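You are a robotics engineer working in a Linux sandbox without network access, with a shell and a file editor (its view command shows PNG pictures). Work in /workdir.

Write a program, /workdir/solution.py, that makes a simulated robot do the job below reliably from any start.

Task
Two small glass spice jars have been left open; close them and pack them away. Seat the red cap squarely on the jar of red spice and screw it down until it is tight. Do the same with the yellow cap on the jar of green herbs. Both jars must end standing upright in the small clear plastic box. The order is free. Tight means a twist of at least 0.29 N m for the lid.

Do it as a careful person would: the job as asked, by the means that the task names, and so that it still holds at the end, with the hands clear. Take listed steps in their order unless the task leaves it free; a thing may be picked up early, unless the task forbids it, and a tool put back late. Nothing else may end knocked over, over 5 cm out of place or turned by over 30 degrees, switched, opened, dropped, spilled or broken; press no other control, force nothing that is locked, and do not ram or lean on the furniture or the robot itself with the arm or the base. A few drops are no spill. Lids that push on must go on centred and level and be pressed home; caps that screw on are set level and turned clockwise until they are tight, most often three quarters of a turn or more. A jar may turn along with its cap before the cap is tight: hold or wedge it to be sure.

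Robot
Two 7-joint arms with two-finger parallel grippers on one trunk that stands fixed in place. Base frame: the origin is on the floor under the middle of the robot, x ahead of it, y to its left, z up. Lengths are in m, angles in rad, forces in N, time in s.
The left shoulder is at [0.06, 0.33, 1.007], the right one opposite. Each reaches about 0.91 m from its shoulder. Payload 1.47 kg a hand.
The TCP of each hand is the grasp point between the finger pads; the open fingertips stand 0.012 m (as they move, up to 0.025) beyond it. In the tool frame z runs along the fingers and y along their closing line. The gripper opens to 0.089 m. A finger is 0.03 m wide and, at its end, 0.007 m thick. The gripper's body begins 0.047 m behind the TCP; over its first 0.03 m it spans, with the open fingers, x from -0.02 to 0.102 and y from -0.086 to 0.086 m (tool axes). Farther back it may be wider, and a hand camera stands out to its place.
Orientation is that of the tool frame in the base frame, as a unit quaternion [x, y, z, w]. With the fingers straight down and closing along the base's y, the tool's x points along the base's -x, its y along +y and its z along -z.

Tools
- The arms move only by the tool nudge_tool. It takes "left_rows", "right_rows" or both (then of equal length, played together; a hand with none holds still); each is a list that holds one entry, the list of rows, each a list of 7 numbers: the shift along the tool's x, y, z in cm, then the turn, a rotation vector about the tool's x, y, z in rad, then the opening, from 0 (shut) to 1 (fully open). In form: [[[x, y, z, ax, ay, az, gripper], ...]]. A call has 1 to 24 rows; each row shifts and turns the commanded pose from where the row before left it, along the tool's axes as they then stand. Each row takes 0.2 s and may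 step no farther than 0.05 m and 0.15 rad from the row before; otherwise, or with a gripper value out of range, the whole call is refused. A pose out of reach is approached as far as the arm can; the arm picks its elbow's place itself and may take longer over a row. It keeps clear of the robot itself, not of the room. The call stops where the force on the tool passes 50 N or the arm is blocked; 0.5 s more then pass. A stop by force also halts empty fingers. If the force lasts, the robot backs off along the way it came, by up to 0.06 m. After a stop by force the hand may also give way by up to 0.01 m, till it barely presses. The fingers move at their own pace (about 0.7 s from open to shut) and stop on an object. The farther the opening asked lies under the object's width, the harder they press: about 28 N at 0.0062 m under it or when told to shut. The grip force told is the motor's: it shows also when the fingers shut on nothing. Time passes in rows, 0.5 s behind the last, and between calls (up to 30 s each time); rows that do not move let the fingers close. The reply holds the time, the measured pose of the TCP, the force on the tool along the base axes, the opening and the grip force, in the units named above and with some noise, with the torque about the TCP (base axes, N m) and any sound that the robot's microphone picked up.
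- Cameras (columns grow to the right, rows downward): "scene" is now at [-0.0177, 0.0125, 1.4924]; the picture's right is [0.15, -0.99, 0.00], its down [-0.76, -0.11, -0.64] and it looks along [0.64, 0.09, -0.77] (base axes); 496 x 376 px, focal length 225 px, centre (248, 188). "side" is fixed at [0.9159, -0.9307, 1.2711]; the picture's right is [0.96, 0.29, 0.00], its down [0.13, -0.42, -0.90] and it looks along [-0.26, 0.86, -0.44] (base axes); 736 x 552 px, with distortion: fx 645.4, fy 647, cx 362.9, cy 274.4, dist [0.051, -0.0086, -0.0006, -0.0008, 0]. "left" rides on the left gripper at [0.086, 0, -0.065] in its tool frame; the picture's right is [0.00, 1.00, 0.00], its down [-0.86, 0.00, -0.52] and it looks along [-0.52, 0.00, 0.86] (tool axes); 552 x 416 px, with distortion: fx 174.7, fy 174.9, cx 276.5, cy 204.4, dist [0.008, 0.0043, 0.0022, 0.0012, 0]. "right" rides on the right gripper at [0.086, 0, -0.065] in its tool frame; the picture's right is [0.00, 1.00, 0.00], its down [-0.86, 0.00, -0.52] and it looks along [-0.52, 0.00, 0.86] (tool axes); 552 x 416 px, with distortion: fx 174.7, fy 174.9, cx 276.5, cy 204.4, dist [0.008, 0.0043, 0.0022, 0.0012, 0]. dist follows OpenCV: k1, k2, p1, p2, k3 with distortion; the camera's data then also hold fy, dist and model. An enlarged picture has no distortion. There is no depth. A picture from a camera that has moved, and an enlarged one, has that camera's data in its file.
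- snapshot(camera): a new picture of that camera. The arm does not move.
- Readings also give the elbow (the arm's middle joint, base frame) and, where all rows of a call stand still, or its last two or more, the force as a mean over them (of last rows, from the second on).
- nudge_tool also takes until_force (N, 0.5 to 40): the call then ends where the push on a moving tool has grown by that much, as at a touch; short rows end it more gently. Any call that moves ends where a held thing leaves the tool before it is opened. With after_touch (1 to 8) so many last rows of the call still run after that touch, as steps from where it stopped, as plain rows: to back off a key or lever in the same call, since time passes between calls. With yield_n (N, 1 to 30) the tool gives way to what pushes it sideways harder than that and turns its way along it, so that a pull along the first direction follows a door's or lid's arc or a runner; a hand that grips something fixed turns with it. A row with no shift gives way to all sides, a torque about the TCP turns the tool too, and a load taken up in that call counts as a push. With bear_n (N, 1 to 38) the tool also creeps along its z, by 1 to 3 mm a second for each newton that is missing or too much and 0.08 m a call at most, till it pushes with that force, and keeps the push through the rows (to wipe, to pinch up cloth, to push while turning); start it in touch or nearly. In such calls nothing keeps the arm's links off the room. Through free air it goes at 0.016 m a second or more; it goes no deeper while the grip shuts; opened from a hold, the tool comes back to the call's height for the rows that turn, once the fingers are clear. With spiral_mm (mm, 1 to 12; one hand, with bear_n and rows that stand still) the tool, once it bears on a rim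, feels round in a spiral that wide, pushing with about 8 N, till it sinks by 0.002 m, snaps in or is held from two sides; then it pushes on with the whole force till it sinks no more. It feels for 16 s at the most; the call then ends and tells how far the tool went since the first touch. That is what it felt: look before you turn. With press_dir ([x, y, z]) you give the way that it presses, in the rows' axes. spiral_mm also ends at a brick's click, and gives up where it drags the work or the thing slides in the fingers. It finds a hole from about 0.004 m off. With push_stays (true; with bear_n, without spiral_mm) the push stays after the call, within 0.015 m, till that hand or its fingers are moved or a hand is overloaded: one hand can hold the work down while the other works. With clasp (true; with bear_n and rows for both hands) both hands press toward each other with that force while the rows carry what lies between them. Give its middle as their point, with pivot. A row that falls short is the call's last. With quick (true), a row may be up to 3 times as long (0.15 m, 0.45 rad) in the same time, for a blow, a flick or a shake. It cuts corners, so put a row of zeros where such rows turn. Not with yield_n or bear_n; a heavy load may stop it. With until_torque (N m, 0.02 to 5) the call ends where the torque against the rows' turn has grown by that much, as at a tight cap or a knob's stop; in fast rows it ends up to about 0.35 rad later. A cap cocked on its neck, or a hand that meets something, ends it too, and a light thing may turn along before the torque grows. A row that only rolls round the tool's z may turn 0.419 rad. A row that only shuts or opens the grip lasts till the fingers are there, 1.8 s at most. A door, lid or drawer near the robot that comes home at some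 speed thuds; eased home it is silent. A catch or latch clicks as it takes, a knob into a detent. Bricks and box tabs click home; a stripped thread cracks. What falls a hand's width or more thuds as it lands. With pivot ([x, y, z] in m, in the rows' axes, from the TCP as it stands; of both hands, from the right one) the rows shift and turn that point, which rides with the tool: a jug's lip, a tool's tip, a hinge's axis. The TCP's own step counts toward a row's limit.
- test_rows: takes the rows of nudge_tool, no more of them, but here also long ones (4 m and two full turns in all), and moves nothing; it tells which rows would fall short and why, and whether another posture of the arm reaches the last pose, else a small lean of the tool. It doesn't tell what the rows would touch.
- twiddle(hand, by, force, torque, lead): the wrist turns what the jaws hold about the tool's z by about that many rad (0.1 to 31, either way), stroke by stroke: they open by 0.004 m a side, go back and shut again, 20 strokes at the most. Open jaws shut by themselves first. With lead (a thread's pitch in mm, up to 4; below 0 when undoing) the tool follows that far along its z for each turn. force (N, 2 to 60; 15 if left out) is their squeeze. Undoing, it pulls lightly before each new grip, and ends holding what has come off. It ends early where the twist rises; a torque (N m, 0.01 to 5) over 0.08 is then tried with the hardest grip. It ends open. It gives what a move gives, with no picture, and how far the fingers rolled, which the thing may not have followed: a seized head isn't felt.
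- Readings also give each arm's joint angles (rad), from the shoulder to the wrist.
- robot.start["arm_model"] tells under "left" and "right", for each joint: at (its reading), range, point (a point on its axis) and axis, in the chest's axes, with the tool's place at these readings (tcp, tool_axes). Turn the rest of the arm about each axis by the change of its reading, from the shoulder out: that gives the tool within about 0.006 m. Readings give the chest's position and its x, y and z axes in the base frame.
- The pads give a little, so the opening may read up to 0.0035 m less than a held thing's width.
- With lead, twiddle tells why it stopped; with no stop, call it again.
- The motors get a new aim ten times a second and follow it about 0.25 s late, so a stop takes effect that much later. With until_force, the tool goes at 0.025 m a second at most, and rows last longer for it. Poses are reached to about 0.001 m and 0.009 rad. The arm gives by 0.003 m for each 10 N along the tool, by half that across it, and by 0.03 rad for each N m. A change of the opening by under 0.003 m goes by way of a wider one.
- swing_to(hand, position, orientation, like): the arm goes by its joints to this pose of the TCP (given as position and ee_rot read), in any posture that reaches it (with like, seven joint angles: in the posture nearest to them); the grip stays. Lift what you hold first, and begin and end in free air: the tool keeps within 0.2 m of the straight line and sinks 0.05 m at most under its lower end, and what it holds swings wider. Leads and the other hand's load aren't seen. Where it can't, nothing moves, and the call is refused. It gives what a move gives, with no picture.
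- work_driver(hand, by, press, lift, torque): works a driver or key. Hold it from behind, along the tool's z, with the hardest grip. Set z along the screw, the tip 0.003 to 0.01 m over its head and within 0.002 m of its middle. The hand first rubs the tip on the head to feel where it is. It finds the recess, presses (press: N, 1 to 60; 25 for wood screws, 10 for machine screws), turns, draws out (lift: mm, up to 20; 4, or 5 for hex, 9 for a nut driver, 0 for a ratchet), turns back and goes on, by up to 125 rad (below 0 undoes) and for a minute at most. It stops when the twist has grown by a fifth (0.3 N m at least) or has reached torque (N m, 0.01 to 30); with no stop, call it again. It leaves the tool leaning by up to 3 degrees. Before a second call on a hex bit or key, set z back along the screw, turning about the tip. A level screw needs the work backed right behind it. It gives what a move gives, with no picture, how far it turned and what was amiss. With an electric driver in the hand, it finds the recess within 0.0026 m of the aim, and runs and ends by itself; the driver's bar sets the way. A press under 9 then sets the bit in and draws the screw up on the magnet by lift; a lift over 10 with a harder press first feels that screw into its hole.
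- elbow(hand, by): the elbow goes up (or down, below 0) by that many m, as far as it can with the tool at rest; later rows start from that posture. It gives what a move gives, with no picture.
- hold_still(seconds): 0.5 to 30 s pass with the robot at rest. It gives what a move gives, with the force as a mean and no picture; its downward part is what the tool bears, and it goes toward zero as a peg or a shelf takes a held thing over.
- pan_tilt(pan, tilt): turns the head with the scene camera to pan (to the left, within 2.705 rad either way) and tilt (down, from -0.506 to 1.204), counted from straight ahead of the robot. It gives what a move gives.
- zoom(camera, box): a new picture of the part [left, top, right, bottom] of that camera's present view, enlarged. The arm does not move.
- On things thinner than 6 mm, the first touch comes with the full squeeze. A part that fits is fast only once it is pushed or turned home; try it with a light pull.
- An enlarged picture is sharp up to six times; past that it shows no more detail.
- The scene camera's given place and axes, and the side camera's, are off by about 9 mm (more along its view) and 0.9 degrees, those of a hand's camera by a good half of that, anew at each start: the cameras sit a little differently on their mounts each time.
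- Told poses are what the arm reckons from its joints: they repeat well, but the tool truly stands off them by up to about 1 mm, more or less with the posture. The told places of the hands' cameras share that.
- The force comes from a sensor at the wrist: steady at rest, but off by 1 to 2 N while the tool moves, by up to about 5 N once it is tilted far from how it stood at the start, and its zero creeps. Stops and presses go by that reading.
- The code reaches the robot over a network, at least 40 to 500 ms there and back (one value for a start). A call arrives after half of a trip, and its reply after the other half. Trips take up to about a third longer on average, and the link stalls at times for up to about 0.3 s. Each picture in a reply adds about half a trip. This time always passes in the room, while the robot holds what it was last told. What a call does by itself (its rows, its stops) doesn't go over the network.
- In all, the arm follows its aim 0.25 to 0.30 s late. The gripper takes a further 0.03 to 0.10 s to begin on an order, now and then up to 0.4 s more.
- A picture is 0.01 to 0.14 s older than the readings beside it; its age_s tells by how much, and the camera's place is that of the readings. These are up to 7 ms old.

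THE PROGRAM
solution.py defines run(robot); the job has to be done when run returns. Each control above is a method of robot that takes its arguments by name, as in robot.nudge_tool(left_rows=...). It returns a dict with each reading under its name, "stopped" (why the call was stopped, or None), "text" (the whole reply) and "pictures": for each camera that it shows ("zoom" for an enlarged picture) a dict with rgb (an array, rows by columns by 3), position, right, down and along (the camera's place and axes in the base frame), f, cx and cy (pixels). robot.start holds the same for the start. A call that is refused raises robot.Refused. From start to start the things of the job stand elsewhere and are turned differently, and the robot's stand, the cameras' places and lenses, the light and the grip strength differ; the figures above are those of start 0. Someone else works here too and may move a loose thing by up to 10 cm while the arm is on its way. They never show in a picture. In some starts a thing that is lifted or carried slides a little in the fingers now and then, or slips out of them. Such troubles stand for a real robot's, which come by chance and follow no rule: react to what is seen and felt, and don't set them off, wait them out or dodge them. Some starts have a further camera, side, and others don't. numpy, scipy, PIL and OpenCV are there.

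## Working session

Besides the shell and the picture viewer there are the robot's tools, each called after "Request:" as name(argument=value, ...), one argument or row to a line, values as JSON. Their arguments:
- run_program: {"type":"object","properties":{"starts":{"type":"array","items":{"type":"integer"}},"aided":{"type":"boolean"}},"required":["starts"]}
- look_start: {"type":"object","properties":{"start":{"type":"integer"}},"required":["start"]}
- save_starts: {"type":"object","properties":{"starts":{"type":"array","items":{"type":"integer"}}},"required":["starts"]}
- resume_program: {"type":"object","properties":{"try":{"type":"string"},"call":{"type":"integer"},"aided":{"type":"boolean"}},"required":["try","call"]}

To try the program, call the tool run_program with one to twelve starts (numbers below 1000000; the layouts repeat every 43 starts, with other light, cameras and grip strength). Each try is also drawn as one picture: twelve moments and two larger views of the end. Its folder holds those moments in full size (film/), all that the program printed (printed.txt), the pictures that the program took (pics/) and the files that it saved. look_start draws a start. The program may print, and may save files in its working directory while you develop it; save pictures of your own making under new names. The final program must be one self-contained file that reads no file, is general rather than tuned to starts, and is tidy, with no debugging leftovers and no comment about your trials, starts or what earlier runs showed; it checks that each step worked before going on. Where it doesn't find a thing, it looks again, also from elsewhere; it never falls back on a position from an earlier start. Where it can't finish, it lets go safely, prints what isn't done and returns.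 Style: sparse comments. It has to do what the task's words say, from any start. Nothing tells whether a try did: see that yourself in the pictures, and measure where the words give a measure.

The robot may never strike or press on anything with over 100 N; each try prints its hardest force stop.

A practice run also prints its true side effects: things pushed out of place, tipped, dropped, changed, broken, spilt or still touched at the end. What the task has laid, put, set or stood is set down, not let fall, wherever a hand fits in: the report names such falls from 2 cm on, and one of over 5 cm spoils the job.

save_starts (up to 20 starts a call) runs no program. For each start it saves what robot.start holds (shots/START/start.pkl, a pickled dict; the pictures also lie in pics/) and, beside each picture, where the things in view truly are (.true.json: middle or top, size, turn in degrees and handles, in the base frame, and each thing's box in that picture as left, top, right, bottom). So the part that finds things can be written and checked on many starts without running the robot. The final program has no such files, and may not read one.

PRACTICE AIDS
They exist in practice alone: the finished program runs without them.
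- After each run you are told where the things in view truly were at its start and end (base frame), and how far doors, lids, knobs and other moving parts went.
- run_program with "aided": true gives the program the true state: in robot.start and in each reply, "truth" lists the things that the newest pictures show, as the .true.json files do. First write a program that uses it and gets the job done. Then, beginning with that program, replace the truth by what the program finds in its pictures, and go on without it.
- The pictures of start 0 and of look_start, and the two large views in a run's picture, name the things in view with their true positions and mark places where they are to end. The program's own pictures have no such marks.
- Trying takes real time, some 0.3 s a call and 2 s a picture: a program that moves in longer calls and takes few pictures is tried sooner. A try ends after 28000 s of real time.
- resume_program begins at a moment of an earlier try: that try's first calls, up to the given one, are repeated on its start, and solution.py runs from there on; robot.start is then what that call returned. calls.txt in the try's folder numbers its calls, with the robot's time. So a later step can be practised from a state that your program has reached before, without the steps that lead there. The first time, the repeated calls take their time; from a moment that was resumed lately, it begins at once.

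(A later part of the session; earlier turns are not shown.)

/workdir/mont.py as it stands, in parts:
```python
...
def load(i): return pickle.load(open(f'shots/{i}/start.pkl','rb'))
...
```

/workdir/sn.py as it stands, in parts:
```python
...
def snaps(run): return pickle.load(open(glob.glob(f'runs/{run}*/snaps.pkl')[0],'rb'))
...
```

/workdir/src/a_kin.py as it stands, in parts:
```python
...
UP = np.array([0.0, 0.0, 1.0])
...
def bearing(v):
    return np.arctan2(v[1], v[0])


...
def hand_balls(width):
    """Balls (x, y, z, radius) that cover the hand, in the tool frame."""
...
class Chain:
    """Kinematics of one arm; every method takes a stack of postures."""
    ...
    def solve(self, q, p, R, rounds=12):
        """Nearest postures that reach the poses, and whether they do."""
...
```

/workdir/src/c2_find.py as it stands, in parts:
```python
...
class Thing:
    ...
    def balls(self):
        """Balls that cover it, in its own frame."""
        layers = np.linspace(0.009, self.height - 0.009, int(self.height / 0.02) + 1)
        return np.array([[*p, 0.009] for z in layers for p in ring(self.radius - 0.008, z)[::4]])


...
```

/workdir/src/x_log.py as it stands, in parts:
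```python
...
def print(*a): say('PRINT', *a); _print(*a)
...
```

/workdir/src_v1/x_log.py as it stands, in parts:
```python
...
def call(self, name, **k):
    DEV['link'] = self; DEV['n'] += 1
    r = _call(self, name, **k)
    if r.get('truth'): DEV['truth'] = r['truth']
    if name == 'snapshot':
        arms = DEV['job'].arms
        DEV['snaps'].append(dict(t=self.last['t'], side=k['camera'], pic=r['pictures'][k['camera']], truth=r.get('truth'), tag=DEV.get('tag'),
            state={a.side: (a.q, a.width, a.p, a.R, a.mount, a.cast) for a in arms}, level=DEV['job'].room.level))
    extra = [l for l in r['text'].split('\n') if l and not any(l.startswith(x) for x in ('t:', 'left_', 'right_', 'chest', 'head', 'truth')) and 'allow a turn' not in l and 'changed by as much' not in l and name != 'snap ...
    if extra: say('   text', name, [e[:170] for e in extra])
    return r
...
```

Request:
run_program(
  starts=[6],
  aided=true,
)

```text
start 6: the program ran to its end; ended at 664 s after 281 calls; force stops 4, the hardest at 71 N; side effects: none; picture: runs/016_start6/film.png
truly, at the start (base frame, m): paprika jar middle [0.533, -0.003, 0.81], turned -151.0 degrees; oregano jar middle [0.46, 0.12, 0.81], turned -150.0 degrees; food box top [0.728, -0.149, 0.764], turned 143.0 degrees; lid middle [0.396, 0.156, 0.769], turned -45.0 degrees; serving plate middle [0.583, 0.407, 0.772], turned -45.0 degrees; lid middle [0.608, -0.07, 0.769], turned -45.0 degrees; left table drawer middle [0.6, 0.106, 0.661], slid to 0.0 (shut 0.0, open 0.32); food box middle [0.728, -0.149, 0.79], turned 143.0 degrees; glass pan lid middle [0.802, 0.181, 0.796], turned -15.0 degrees
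truly, at the end (base frame, m): paprika jar middle [0.532, -0.001, 0.81], turned -155.0 degrees; oregano jar middle [0.459, 0.121, 0.81], turned -149.0 degrees; food box top [0.728, -0.149, 0.764], turned 143.0 degrees; lid middle [0.344, 0.229, 0.769], turned -43.0 degrees; serving plate middle [0.583, 0.407, 0.772], turned -45.0 degrees
truly, parts that move: left table drawer slides from 0 (shut) to 320 (open) mm: 0 at the start, 0 to 0 on the way, 0 at the end; less heat key slides from 0 (shut) to 2 (open) mm: -0 at the start, -0 to -0 on the way, -0 at the end; more heat key slides from 0 (shut) to 2 (open) mm: -0 at the start, -0 to -0 on the way, -0 at the end; dial turns from 0 (shut) to 355 (open) degrees: 0 at the start, 0 to 0 on the way, 0 at the end
Looking again: the right hand did not get there: out of reach.
Looking again: there is no way to move the jar of spice.
Looking again: there is no way to move the jar of spice.
Looking again: there is no way to move the jar of spice.
Looking again: there is no way to move the jar of spice.
Looking again: the jar of spice is not where it was.
Looking again: the right hand did not get there: stopped in row 6 (right hand): the force on the tool passed its limit at 53 N (the readings are from after the stop); the commanded pose is now the measured one.
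Looking again: the right hand did not get there: out of reach.
Looking again: the right hand did not get there: stopped in row 6 (right hand): the force on the tool passed its limit at 60 N (the readings are from after the stop); the commanded pose is now the measured one.
Looking again: the right hand did not get there: stopped in row 6 (right hand): the force on the tool passed its limit at 71 N (the readings are from after the stop); the commanded pose is now the measured one.
Stopping: the right hand did not get there: stopped in row 6 (right hand): the force on the tool passed its limit at 70 N (the readings are from after the stop); the commanded pose is now the measured one.
Not done: the red cap is not tight on the jar of spice.
Not done: the jar of spice does not stand in the box.
Not done: the yellow cap is not tight on the jar of herbs.
Not done: the jar of herbs does not stand in the box.
```

```bash
cd /workdir; cat $(ls -d runs/* | tail -1)/log.txt | cut -c1-260
```

```text
[  66 #37 s9] find jar of spice 0.43 [-1.5  2.5 -0.5] tilt 0/0 
[  66 #37 s9] find jar of herbs 0.63 [-0.2  1.  -0.5] tilt 0/0 
[  66 #37 s9] find red cap 0.69 - 
[  66 #37 s9] find yellow cap 0.82 - 
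[  66 #37 s9] find box 0.72 - 
[  66 #37 s9] survey level 0.7595 (21s)
[ 102 #44 s10] confirm jar of spice 0.45 [ 0.7  2.8 -0.5] tilt 0/0 
[ 104 #46 s11] confirm jar of spice 0.52 [-4.5 -1.3 -0.5] tilt 0/0 
[ 109 #48 s11] take jar of spice left pitch 10 z 50 ease 1.00 w 0.0429 F 19.7 force [-0.7  0.   2.7] 
[ 109 #49 s12] mouth [-1.6  0.6  1.9] tilt 0/0 body [2.8 2.8 2.4] 
[ 118 #54 s13] confirm red cap 0.66 [ 0.8 -0.5 -0.5] tilt 0/0 
[ 120 #56 s14] confirm red cap 0.74 [ 1.1 -0.9 -0.5] tilt 0/0 
[ 126 #58 s14] take red cap right pitch 90 z 26 ease 0.84 w 0.0392 F 20.1 force [-0.1  0.4 -0.3] 
[ 134 #63 s15] refit red cap 0.73 d [ 0.7 -1.4  3.9] err [ 2.4  3.  -4.1] tilt 0/13 
[ 135 #65 s16] refit red cap 0.77 d [ 5.3 -0.7 12.4] err [ 11.1  10.4 -15.1] tilt 13/14 
[ 137 #67 s17] refit red cap 0.57 d [-2.9 -0.4 17.8] err [ 21.5  16.9 -29.1] tilt 27/22 
[ 143 #69 s17] lower False z 146.4 
[ 161 #70 s17]    text nudge_tool ["right hand out of reach, approached as far as the arm can: row 6 (row 6: the arm would meet the robot's body; short by 0.0 m and 0.0 rad)", 'the right tool went since the first touch: [0.0019, -0.0006, 0.0007]']
[ 162 #72 s18] refit red cap 0.47 d [-5.9  8.  17.3] err [ 39.   20.1 -35.4] tilt 46/8 
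[ 164 #73 s18]    text nudge_tool ['right hand out of reach, approached as far as the arm can: row 2 (row 2: the arm would meet the other arm; short by 0.004 m and 0.017 rad)']
[ 164 #73 s18] PRINT Looking again: the right hand did not get there: out of reach.
[ 176 #78 s18] lower True z 26.1 
[ 206 #95 s20] find jar of spice* 0.52 [ 36.  -34.3 -29. ] tilt 0/90 (4s)
[ 206 #95 s20] find jar of herbs 0.66 [ 0.7  0.1 -0.5] tilt 0/0 
[ 206 #95 s20] find yellow cap 0.77 [ 0.5  1.4 -0.5] tilt 0/0 
[ 206 #95 s20] find box 0.69 [-1.9  1. ] yaw 0.1 
[ 217 #96 s20] PRINT Looking again: there is no way to move the jar of spice.
[ 233 #103 s22] find jar of spice* 0.52 [ 35.4 -34.1 -29. ] tilt 0/90 
[ 233 #103 s22] find jar of herbs 0.66 [ 0.6  0.  -0.5] tilt 0/0 
[ 233 #103 s22] find yellow cap 0.77 [ 0.4  0.9 -0.5] tilt 0/0 
[ 233 #103 s22] find box 0.69 [-2.3  1. ] yaw -0.1 
[ 248 #106 s22] PRINT Looking again: there is no way to move the jar of spice.
[ 264 #112 s24] find jar of spice* 0.52 [ 35.9 -34.5 -29. ] tilt 0/90 
[ 264 #112 s24] find jar of herbs 0.66 [ 0.5  0.2 -0.5] tilt 0/0 
[ 264 #112 s24] find yellow cap 0.77 [ 0.4  1.2 -0.5] tilt 0/0 
[ 264 #112 s24] find box 0.69 [-2.3  1.4] yaw -0.2 
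[ 274 #113 s24] PRINT Looking again: there is no way to move the jar of spice.
[ 292 #121 s26] find jar of spice* 0.51 [ 30.7 -41.  -29. ] tilt 0/90 
[ 292 #121 s26] find jar of herbs 0.66 [ 0.3  0.1 -0.5] tilt 0/0 
[ 292 #121 s26] find yellow cap 0.77 [ 0.5  1.2 -0.5] tilt 0/0 
[ 292 #121 s26] find box 0.68 [-2.8  1.4] yaw -0.1 
[ 302 #122 s26] PRINT Looking again: there is no way to move the jar of spice.
[ 318 #129 s28] find jar of spice* 0.50 [107.4 -98.  -29. ] tilt 0/90 
[ 318 #129 s28] find jar of herbs 0.66 [ 0.7  0.2 -0.5] tilt 0/0 
[ 318 #129 s28] find yellow cap 0.78 [ 0.7  1.2 -0.5] tilt 0/0 
[ 318 #129 s28] find box 0.69 [-2.2  1.2] yaw -0.4 
[ 344 #136 s29] confirm jar of spice 0.50 [104.8 -89.5 -29. ] tilt 0/90 
[ 346 #138 s30] confirm jar of spice FALSE 0.00 [100.8 -85.5 -30. ] tilt 5/90 
[ 346 #138 s30] PRINT Looking again: the jar of spice is not where it was.
[ 362 #147 s32] find jar of spice* 0.46 [ 113.8 -101.   -29. ] tilt 0/90 
[ 362 #147 s32] find box 0.73 [-0.4  0.3] yaw -0.4 
[ 384 #155 s33] confirm jar of herbs 0.58 [ 1.6 -0.3 -0.5] tilt 0/0 
[ 387 #156 s33]    text nudge_tool ['stops so far: 1, the hardest at 53 N', 'stopped in row 6 (right hand): the force on the tool passed its limit at 53 N (the readings are from after the stop); the commanded pose is now the measured one']
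[ 387 #156 s33] PRINT Looking again: the right hand did not get there: stopped in row 6 (right hand): the force on the tool passed its limit at 53 N (the readings are from after the stop); the commanded pose is now the measured one.
[ 389 #157 s33]    text nudge_tool ['stops so far: 1, the hardest at 53 N']
[ 391 #158 s33]    text nudge_tool ['stops so far: 1, the hardest at 53 N']
[ 394 #159 s33]    text swing_to ['stops so far: 1, the hardest at 53 N']
[ 396 #160 s33]    text swing_to ['stops so far: 1, the hardest at 53 N']
[ 398 #161 s33]    text swing_to ['stops so far: 1, the hardest at 53 N']
[ 400 #163 s34]    text swing_to ['stops so far: 1, the hardest at 53 N']
[ 402 #164 s34]    text swing_to ['stops so far: 1, the hardest at 53 N']
[ 404 #165 s34]    text swing_to ['stops so far: 1, the hardest at 53 N']
[ 404 #166 s35] find jar of herbs 0.64 [-0.   1.3 -0.5] tilt 0/0 
[ 404 #166 s35] find yellow cap 0.80 [ 0.4  0.9 -0.5] tilt 0/0 
[ 410 #167 s35]    text swing_to ['stops so far: 1, the hardest at 53 N']
[ 421 #168 s35]    text nudge_tool ['stops so far: 1, the hardest at 53 N']
[ 423 #169 s35]    text swing_to ['stops so far: 1, the hardest at 53 N']
[ 425 #170 s35]    text swing_to ['stops so far: 1, the hardest at 53 N']
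[ 428 #171 s35]    text swing_to ['stops so far: 1, the hardest at 53 N']
[ 428 #172 s35]    text nudge_tool ['stops so far: 1, the hardest at 53 N']
[ 428 #173 s36] confirm jar of herbs 0.60 [-0.7  1.5 -0.5] tilt 0/0 
[ 431 #174 s36]    text nudge_tool ['stops so far: 1, the hardest at 53 N']
[ 431 #175 s37] confirm jar of herbs 0.57 [-3.3 -3.4 -0.5] tilt 0/0 
[ 434 #176 s37]    text nudge_tool ['stops so far: 1, the hardest at 53 N']
[ 436 #177 s37]    text nudge_tool ['stops so far: 1, the hardest at 53 N']
[ 436 #177 s37] take jar of herbs left pitch 10 z 49 ease 0.48 w 0.0424 F 20.1 force [-0.2 -0.5 -0.3] 
[ 436 #178 s38] mouth [-0.2 -0.1  1.6] tilt 0/0 body [2.6 4.  2. ] 
[ 438 #179 s38]    text nudge_tool ['stops so far: 1, the hardest at 53 N']
[ 441 #180 s38]    text swing_to ['stops so far: 1, the hardest at 53 N']
[ 443 #181 s38]    text swing_to ['stops so far: 1, the hardest at 53 N']
[ 444 #182 s38]    text nudge_tool ['stops so far: 1, the hardest at 53 N']
[ 444 #183 s39] confirm yellow cap 0.80 [ 0.5  1.1 -0.5] tilt 0/0 
[ 447 #184 s39]    text nudge_tool ['stops so far: 1, the hardest at 53 N']
[ 447 #185 s40] confirm yellow cap 0.83 [ 0.5  1.  -0.5] tilt 0/0 
[ 450 #186 s40]    text nudge_tool ['stops so far: 1, the hardest at 53 N']
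[ 451 #187 s40]    text nudge_tool ['stops so far: 1, the hardest at 53 N']
[ 451 #187 s40] take yellow cap right pitch 90 z 26 ease 0.32 w 0.0392 F 19.8 force [ 0.1 -0.1 -0.8] 
[ 452 #188 s40]    text nudge_tool ['stops so far: 1, the hardest at 53 N']
[ 455 #189 s40]    text nudge_tool ['stops so far: 1, the hardest at 53 N']
[ 457 #190 s40]    text nudge_tool ['stops so far: 1, the hardest at 53 N']
[ 459 #191 s40]    text nudge_tool ['stops so far: 1, the hardest at 53 N']
[ 459 #192 s41] refit yellow cap 0.81 d [ 0.7 -1.6  2.6] err [ 0.8  3.4 -3.3] tilt 0/11 
[ 460 #193 s41]    text nudge_tool ['stops so far: 1, the hardest at 53 N']
[ 460 #194 s42] refit yellow cap 0.72 d [ 4.2  0.4 11.3] err [  6.6  10.7 -12.8] tilt 11/14 
[ 462 #195 s42]    text nudge_tool ['stops so far: 1, the hardest at 53 N']
[ 462 #196 s43] refit yellow cap 0.61 d [ 0.  -0.7 17.9] err [ 13.6  22.  -26.9] tilt 25/20 
[ 464 #197 s43]    text nudge_tool ['right hand out of reach, approached as far as the arm can: row 4 (row 4: the arm would meet the other arm; short by 0.005 m and 0.07 rad)', 'stops so far: 1, the hardest at 53 N']
[ 464 #197 s43] PRINT Looking again: the right hand did not get there: out of reach.
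[ 466 #198 s43]    text nudge_tool ['stops so far: 1, the hardest at 53 N']
[ 468 #199 s43]    text nudge_tool ['stops so far: 1, the hardest at 53 N']
[ 470 #200 s43]    text nudge_tool ['stops so far: 1, the hardest at 53 N']
[ 473 #201 s43]    text nudge_tool ['stops so far: 1, the hardest at 53 N']
[ 476 #202 s43]    text nudge_tool ['stops so far: 1, the hardest at 53 N']
[ 476 #202 s43] lower True z 26.1 
[ 477 #203 s43]    text nudge_tool ['stops so far: 1, the hardest at 53 N']
[ 479 #204 s43]    text nudge_tool ['stops so far: 1, the hardest at 53 N']
[ 481 #205 s43]    text nudge_tool ['stops so far: 1, the hardest at 53 N']
[ 483 #206 s43]    text nudge_tool ['stops so far: 1, the hardest at 53 N']
[ 484 #207 s43]    text nudge_tool ['stops so far: 1, the hardest at 53 N']
[ 487 #208 s43]    text nudge_tool ['stops so far: 1, the hardest at 53 N']
[ 490 #209 s43]    text swing_to ['stops so far: 1, the hardest at 53 N']
[ 492 #210 s43]    text swing_to ['stops so far: 1, the hardest at 53 N']
[ 495 #211 s43]    text swing_to ['stops so far: 1, the hardest at 53 N']
[ 497 #212 s43]    text swing_to ['stops so far: 1, the hardest at 53 N']
[ 499 #214 s44]    text swing_to ['stops so far: 1, the hardest at 53 N']
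[ 502 #215 s44]    text swing_to ['stops so far: 1, the hardest at 53 N']
[ 504 #216 s44]    text swing_to ['stops so far: 1, the hardest at 53 N']
[ 504 #217 s45] find jar of herbs 0.62 [-0.1  1.  -0.5] tilt 0/0 
[ 504 #217 s45] find yellow cap 0.80 [ 0.8  1.5 -0.5] tilt 0/0 
[ 511 #218 s45]    text swing_to ['stops so far: 1, the hardest at 53 N']
[ 530 #219 s45]    text nudge_tool ['stops so far: 1, the hardest at 53 N']
[ 532 #220 s45]    text swing_to ['stops so far: 1, the hardest at 53 N']
[ 533 #221 s45]    text nudge_tool ['stops so far: 1, the hardest at 53 N']
[ 533 #222 s46] confirm yellow cap 0.80 [ 1.1  1.1 -0.5] tilt 0/0 
[ 535 #223 s46]    text nudge_tool ['stops so far: 1, the hardest at 53 N']
[ 535 #224 s47] confirm yellow cap 0.83 [-0.4  1.4 -0.5] tilt 0/0 
[ 538 #225 s47]    text nudge_tool ['stops so far: 1, the hardest at 53 N']
[ 540 #226 s47]    text nudge_tool ['stops so far: 1, the hardest at 53 N']
[ 540 #226 s47] take yellow cap left pitch 90 z 26 move 9cm lift 2 ease 0.41 w 0.0389 F 20.1 force [-0.2 -0.8  0.4] 
[ 541 #227 s47]    text nudge_tool ['stops so far: 1, the hardest at 53 N']
[ 542 #228 s47]    text nudge_tool ['stops so far: 1, the hardest at 53 N']
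[ 543 #229 s47]    text nudge_tool ['stops so far: 1, the hardest at 53 N']
[ 545 #230 s47]    text nudge_tool ['stops so far: 1, the hardest at 53 N']
[ 545 #231 s48] refit yellow cap 0.77 d [-10.8   0.1   9.9] err [  9.3  -0.2 -10.5] tilt 1/10 
[ 546 #232 s48]    text nudge_tool ['stops so far: 1, the hardest at 53 N']
[ 549 #233 s48]    text nudge_tool ['stops so far: 1, the hardest at 53 N']
[ 549 #233 s48] lower True z 29.4 
[ 550 #234 s48]    text nudge_tool ['stops so far: 1, the hardest at 53 N']
[ 552 #235 s48]    text nudge_tool ['stops so far: 1, the hardest at 53 N']
[ 554 #236 s48]    text nudge_tool ['stops so far: 1, the hardest at 53 N']
[ 554 #237 s49] confirm yellow cap 0.78 [-0.8  1.2 -0.5] tilt 0/0 
[ 556 #238 s49]    text swing_to ['stops so far: 1, the hardest at 53 N']
[ 566 #239 s49]    text nudge_tool ['stops so far: 1, the hardest at 53 N']
[ 568 #240 s49]    text swing_to ['stops so far: 1, the hardest at 53 N']
[ 570 #241 s49]    text swing_to ['stops so far: 1, the hardest at 53 N']
[ 571 #242 s49]    text nudge_tool ['stops so far: 1, the hardest at 53 N']
[ 571 #243 s50] confirm jar of herbs 0.56 [ 1.9 -1.4 -0.5] tilt 0/0 
[ 573 #244 s50]    text nudge_tool ['stops so far: 2, the hardest at 60 N', 'stopped in row 6 (right hand): the force on the tool passed its limit at 60 N (the readings are from after the stop); the commanded pose is now the measured one']
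[ 573 #244 s50] PRINT Looking again: the right hand did not get there: stopped in row 6 (right hand): the force on the tool passed its limit at 60 N (the readings are from after the stop); the commanded pose is now the measured one.
[ 575 #245 s50]    text nudge_tool ['stops so far: 2, the hardest at 60 N']
[ 577 #246 s50]    text nudge_tool ['stops so far: 2, the hardest at 60 N']
[ 580 #247 s50]    text swing_to ['stops so far: 2, the hardest at 60 N']
[ 582 #248 s50]    text swing_to ['stops so far: 2, the hardest at 60 N']
[ 584 #249 s50]    text swing_to ['stops so far: 2, the hardest at 60 N']
[ 586 #250 s50]    text swing_to ['stops so far: 2, the hardest at 60 N']
[ 588 #251 s50]    text swing_to ['stops so far: 2, the hardest at 60 N']
[ 591 #253 s51]    text swing_to ['stops so far: 2, the hardest at 60 N']
[ 593 #254 s51]    text swing_to ['stops so far: 2, the hardest at 60 N']
[ 595 #255 s51]    text swing_to ['stops so far: 2, the hardest at 60 N']
[ 595 #256 s52] find jar of herbs 0.61 [-0.3  1.4 -0.5] tilt 0/0 
[ 595 #256 s52] find yellow cap 0.76 [ 0.1  2.7 -0.5] tilt 0/0 
[ 601 #257 s52]    text swing_to ['stops so far: 2, the hardest at 60 N']
[ 611 #258 s52]    text nudge_tool ['stops so far: 2, the hardest at 60 N']
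[ 613 #259 s52]    text swing_to ['stops so far: 2, the hardest at 60 N']
[ 614 #260 s52]    text nudge_tool ['stops so far: 2, the hardest at 60 N']
[ 614 #261 s53] confirm jar of herbs 0.58 [ 2.  -1.2 -0.5] tilt 0/0 
[ 616 #262 s53]    text nudge_tool ['stops so far: 3, the hardest at 71 N', 'stopped in row 6 (right hand): the force on the tool passed its limit at 71 N (the readings are from after the stop); the commanded pose is now the measured one']
[ 616 #262 s53] PRINT Looking again: the right hand did not get there: stopped in row 6 (right hand): the force on the tool passed its limit at 71 N (the readings are from after the stop); the commanded pose is now the measured one.
[ 618 #263 s53]    text nudge_tool ['stops so far: 3, the hardest at 71 N']
[ 621 #264 s53]    text nudge_tool ['stops so far: 3, the hardest at 71 N']
[ 623 #265 s53]    text swing_to ['stops so far: 3, the hardest at 71 N']
[ 626 #266 s53]    text swing_to ['stops so far: 3, the hardest at 71 N']
[ 628 #267 s53]    text swing_to ['stops so far: 3, the hardest at 71 N']
[ 630 #268 s53]    text swing_to ['stops so far: 3, the hardest at 71 N']
[ 633 #270 s54]    text swing_to ['stops so far: 3, the hardest at 71 N']
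[ 635 #271 s54]    text swing_to ['stops so far: 3, the hardest at 71 N']
[ 635 #272 s55] find jar of herbs 0.61 [-0.2  0.9 -0.5] tilt 0/0 
[ 635 #272 s55] find yellow cap 0.76 [ 0.1  1.9 -0.5] tilt 0/0 
[ 641 #273 s55]    text swing_to ['stops so far: 3, the hardest at 71 N']
[ 650 #274 s55]    text nudge_tool ['stops so far: 3, the hardest at 71 N']
[ 654 #275 s55]    text swing_to ['stops so far: 3, the hardest at 71 N']
[ 654 #276 s55]    text nudge_tool ['stops so far: 3, the hardest at 71 N']
[ 654 #277 s56] confirm jar of herbs 0.59 [ 1.1  0.1 -0.5] tilt 0/0 
[ 657 #278 s56]    text nudge_tool ['stops so far: 4, the hardest at 71 N', 'stopped in row 6 (right hand): the force on the tool passed its limit at 70 N (the readings are from after the stop); the commanded pose is now the measured one']
[ 657 #278 s56] PRINT Stopping: the right hand did not get there: stopped in row 6 (right hand): the force on the tool passed its limit at 70 N (the readings are from after the stop); the commanded pose is now the measured one.
[ 659 #279 s56]    text nudge_tool ['stops so far: 4, the hardest at 71 N']
[ 662 #280 s56]    text nudge_tool ['stops so far: 4, the hardest at 71 N']
[ 664 #281 s56]    text swing_to ['stops so far: 4, the hardest at 71 N']
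[ 664 #281 s56] PRINT Not done: the red cap is not tight on the jar of spice.
[ 664 #281 s56] PRINT Not done: the jar of spice does not stand in the box.
[ 664 #281 s56] PRINT Not done: the yellow cap is not tight on the jar of herbs.
[ 664 #281 s56] PRINT Not done: the jar of herbs does not stand in the box.
[ 664 #281 s56] cpu 192
```

```bash
cd /workdir && sed -i "s/'head', 'truth'))/'head', 'truth', 'stops so far'))/" src/x_log.py && cat fake_all.txt | cut -c1-230; pgrep -f fake.py | wc -l; cat > t17.py <<'E'
from sn import *
np.set_printoptions(precision=3,suppress=True,linewidth=200)
S=snaps('016_start6'); C=Chain(pickle.load(open('shots/6/start.pkl','rb')),'right')
for k in (33,50,53,56):
    q,w,p,R,*_=S[k]['state']['right']; print(k,q,p,np.degrees(bearing(R[:,2])))
    p1=p+R[:,2]*(0.0997-0.055)-UP*(0.109-0.01)
    for t in np.linspace(0,1,6)[1:]: q=C.solve(q,p+t*(p1-p),R)[0][0]
    c,r=C.balls(q,hand_balls(w)); c=c[0]
    if k==33: print(np.column_stack([c,r,c[:,2]-r])[11:33])
E
python3 t17.py; NO=1 python3 sn.py 016_start6 2 33 50
```

```text
 0  spi:l10(1.00) red:r90(1.00) spi:r34h99>60cm^2(0.90) | her:r10(0.53) yel:l90(0.40) her:r49h101>65cm^2(0.67) | 70s
 1  her:l10(0.64) yel:r90(0.53) her:r90h103>38cm^2(0.97) | spi:l10(1.00) red:r90(0.51) spi:r90h103>26cm^2(0.63) | 41s
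 2  spi:l10(0.67) red:r90(0.74) spi:r66h102>54cm^2(0.77) | yel:l90h26>13cm^2(0.98) her:l10(0.91) yel:r90(1.00) her:r90h103>50cm^2(0.65) | 82s
 3  her:r10(0.82) yel:l90(0.67) her:r66h77>28cm^5(0.61) | red:l66h31>24cm^2(0.60) spi:r90h76>4cm^2(0.58) spi:l10(1.00) red:r90(0.72) spi:r66h102>19cm^2(0.67) | 63s
 4  her:r10(1.00) yel:l90(1.00) her:r49h76>45cm^2(0.62) | spi:l10(0.70) red:r90(0.65) spi:r66h102>30cm^2(0.40) | 41s
 5  yel:l66h31>16cm^2(0.63) her:l10(0.89) yel:r90(1.00) her:r90h103>50cm^5(0.95) | spi:l10(0.91) red:r90(0.83) spi:r90h103>44cm^2(0.67) | 104s
 6  spi:l10(1.00) red:r90(0.81) spi:r66h102>27cm^2(0.97) | her:r10(0.90) yel:l90(0.46) her:l66h102>34cm^2(0.65) | 127s
 7  her:r10(1.00) yel:l90(1.00) her:r66h102>40cm^2(0.92) | spi:r10(1.00) red:l90(1.00) spi:r66h102>33cm^2(0.76) | 57s
 8  her:r10(0.69) yel:l90(0.89) her:r66h102>42cm^13(0.99) | spi:l10(1.00) red:r90(0.45) spi:r66h102>27cm^2(0.65) | 108s
 9  spi:l10(1.00) red:r90(0.71) spi:r49h101>49cm^2(0.81) | yel:l90h26>14cm^2(0.79) her:r10(1.00) yel:l90(0.88) her:r49h101>60cm^2(0.65) | 102s
10  red:l66h31>34cm^9(0.97) spi:r10(0.97) red:l90(0.64) spi:r66h77>39cm^2(0.58) | yel:l66h31>11cm^2(0.59) her:r10(1.00) yel:l90(0.96) her:r66h102>46cm^2(0.67) | 123s
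11  spi:l10(0.77) red:r90(1.00) spi:r66h102>34cm^2(0.93) | her:r10(1.00) yel:l90(0.99) her:r66h102>39cm^2(0.77) | 57s
12  spi:l10(0.98) red:r90(0.96) spi:r66h77>40cm^2(0.45) | her:r10(0.85) yel:l90(0.60) her:r66h102>50cm^2(0.56) | 86s
13  her:r10(1.00) yel:l90(0.77) her:r66h77>44cm^2(0.58) | spi:r10(1.00) red:l90(0.91) spi:r66h102>26cm^2(0.64) | 75s
14  spi:l10(1.00) red:r90(0.89) spi:r66h102>31cm^2(0.95) | her:r10(1.00) yel:l90(1.00) her:r66h102>35cm^2(0.67) | 79s
15  her:l10(1.00) yel:r90(0.87) her:r49h101>50cm^2(0.73) | spi:l66h75>12cm^2(1.00) spi:l10(1.00) red:r90(0.88) spi:r66h102>36cm^2(0.77) | 88s
16  spi:l10(1.00) red:r90(1.00) spi:r66h102>43cm^2(0.92) | yel:l90h26>19cm^2(0.81) her:l10(0.61) yel:r90(1.00) her:r66h102>66cm^2(0.77) | 89s
17  her:l10(1.00) yel:r90(0.70) her:r49h101>45cm^2(0.97) | spi:l66h75>10cm^2(0.99) spi:r10(1.00) red:l90(0.98) spi:r66h102>37cm^2(0.65) | 75s
18  spi:l10(0.82) red:r90(0.90) spi:r90h103>40cm^2(0.97) | her:r10(1.00) yel:l90(0.56) her:r90h103>49cm^2(0.48) | 56s
19  spi:l10(0.47) red:r90(0.44) spi:r66h77>33cm^2(0.59) | her:l10(0.70) yel:r90(0.77) her:r66h102>44cm^2(0.66) | 47s
20  spi:l66h75>12cm^2(0.57) spi:l10(0.81) red:r90(0.85) spi:r90h103>44cm^2(0.96) | her:r90h76>12cm^2(0.67) yel:r32h28>32cm^2(0.37) her:l10(1.00) yel:r90(1.00) her:r90h103>37cm^2(0.66) | 115s
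21  spi:l10(1.00) red:r90(0.98) spi:r34h99>47cm^2(0.76) | her:r10(1.00) yel:l90(0.56) her:r66h102>51cm^2(0.41) | 79s
22  spi:l10(0.79) red:r90(1.00) spi:r90h103>45cm^2(0.97) | yel:r90h26>9cm^2(0.92) her:l10(0.60) yel:r90(1.00) her:r90h103>64cm^2(0.66) | 52s
23  spi:l10(0.63) red:r90(0.53) spi:r66h77>18cm^2(0.85) | her:r10(1.00) yel:l90(0.88) her:r66h102>41cm^2(0.35) | 42s
24  spi:r10(0.62) red:l90(0.64) spi:r66h102>42cm^2(0.97) | her:r10(1.00) yel:l90(0.51) her:r49h101>44cm^2(0.61) | 45s
25  spi:l90h76>11cm^2(1.00) her:l90h76>7cm^2(1.00) her:r10(0.89) yel:l90(0.61) her:r90h103>51cm^5(0.69) | red:r90h26>35cm^2(0.68) spi:l10(0.75) red:r90(0.68) spi:r90h103>25cm^13(0.61) | 148s
26  spi:l10(1.00) red:r90(0.87) spi:r49h76>43cm^2(0.62) | yel:l66h31>13cm^2(0.52) her:r10(1.00) yel:l90(0.67) her:r66h102>56cm^2(0.65) | 72s
27  spi:l10(1.00) red:r90(0.99) spi:r90h103>29cm^2(0.97) | her:r10(1.00) yel:l90(1.00) her:r66h102>51cm^2(0.65) | 48s
28  spi:r10(0.89) red:l90(0.70) spi:r66h77>37cm^2(0.54) | her:r10(1.00) yel:l90(0.88) her:r66h102>49cm^2(0.65) | 30s
29  her:r10(0.94) yel:l90(0.69) her:r66h102>40cm^2(0.92) | spi:l10(1.00) red:r90(0.74) spi:r66h102>26cm^2(0.68) | 40s
30  spi:l10(0.99) red:r90(1.00) spi:r49h76>35cm^2(0.54) | her:r10(1.00) yel:l90(0.87) her:r66h102>42cm^2(0.65) | 47s
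31  spi:l10(1.00) red:r90(0.88) spi:r66h102>35cm^2(0.97) | her:r10(1.00) yel:l90(0.88) her:r66h102>43cm^2(0.65) | 43s
32  spi:l10(1.00) red:r90(0.88) spi:r66h102>33cm^2(0.92) | yel:l66h31>16cm^2(0.52) her:l10(0.92) yel:r90(0.99) her:r49h101>55cm^2(0.69) | 89s
33  her:r10(1.00) yel:l90(0.88) her:r49h101>51cm^2(0.78) | spi:l66h75>16cm^2(1.00) spi:l10(1.00) red:r90(1.00) ('Trying again: there is no way to move the jar of spice.',) FAILED recover work>_rec 82s
34  her:r10(0.95) yel:l90(1.00) her:r66h102>39cm^2(0.93) | spi:l10(1.00) red:r90(0.73) spi:r66h102>22cm^2(0.77) | 64s
35  spi:l10(1.00) red:r90(1.00) spi:r49h101>46cm^2(0.88) | her:r10(0.62) yel:l90(0.50) her:r66h102>56cm^2(0.47) | 52s
36  her:r10(1.00) yel:l90(1.00) her:r66h102>35cm^2(0.97) | spi:l66h75>13cm^2(1.00) spi:l10(1.00) red:r90(1.00) spi:r66h102>32cm^2(0.65) | 59s
37  spi:l10(1.00) red:r90(0.99) spi:r66h102>33cm^2(0.97) | her:r10(1.00) yel:l90(0.88) her:r66h102>46cm^2(0.63) | 50s
38  spi:l10(1.00) red:r90(0.68) spi:r49h76>45cm^2(0.50) | her:r10(1.00) yel:l90(0.88) her:r66h102>47cm^2(0.67) | 61s
39  her:l10(1.00) yel:r90(0.78) her:r49h76>45cm^2(0.62) | spi:l10(0.75) red:r90(0.59) spi:r34h99>37cm^2(0.39) | 63s
40  spi:l10(1.00) red:r90(0.95) spi:r66h102>26cm^2(0.97) | her:r10(0.77) yel:l90(0.67) her:r66h102>53cm^2(0.65) | 69s
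41  spi:l10(1.00) red:r90(0.94) spi:r66h102>31cm^2(0.92) | her:r10(1.00) yel:l90(0.40) her:r66h102>46cm^2(0.77) | 53s
42  spi:l10(1.00) red:r90(0.72) spi:r66h102>40cm^2(0.79) | yel:r90h26>15cm^2(0.44) her:r10(1.00) yel:l90(0.63) her:r66h102>62cm^2(0.76) | 58s
0
33 [ 0.557  0.304 -0.3    2.238  1.686  1.389 -2.512] [0.469 0.013 0.935] 93.85809214115685
[[ 0.265 -0.279  1.225  0.055  1.17 ]
 [ 0.242 -0.224  1.218  0.055  1.163]
 [ 0.219 -0.169  1.21   0.055  1.155]
 [ 0.335 -0.155  1.217  0.06   1.157]
 [ 0.342 -0.189  1.171  0.06   1.111]
 [ 0.368 -0.186  1.113  0.055  1.058]
 [ 0.395 -0.182  1.054  0.055  0.999]
 [ 0.422 -0.179  0.996  0.055  0.941]
 [ 0.449 -0.176  0.938  0.055  0.883]
 [ 0.404 -0.183  0.917  0.045  0.872]
 [ 0.494 -0.169  0.959  0.045  0.914]
 [ 0.465 -0.181  0.904  0.045  0.859]
 [ 0.482 -0.185  0.87   0.045  0.825]
 [ 0.462 -0.133  0.896  0.04   0.856]
 [ 0.472 -0.041  0.891  0.008  0.883]
 [ 0.471 -0.027  0.904  0.008  0.896]
 [ 0.47  -0.013  0.917  0.008  0.909]
 [ 0.469  0.003  0.927  0.019  0.908]
 [ 0.476 -0.1    0.856  0.044  0.812]
 [ 0.478 -0.13   0.861  0.044  0.817]
 [ 0.48  -0.159  0.866  0.044  0.822]
 [ 0.482 -0.189  0.871  0.044  0.827]]
50 [-0.443  0.614  0.812  1.997  1.145  1.122 -2.349] [0.488 0.019 0.935] 105.99163009024402
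53 [-0.374  0.581  0.726  1.99   1.189  1.168 -2.36 ] [0.489 0.019 0.935] 105.96669542243332
56 [-0.312  0.55   0.648  1.995  1.23   1.21  -2.388] [0.488 0.018 0.935] 105.80150725034136
57
```

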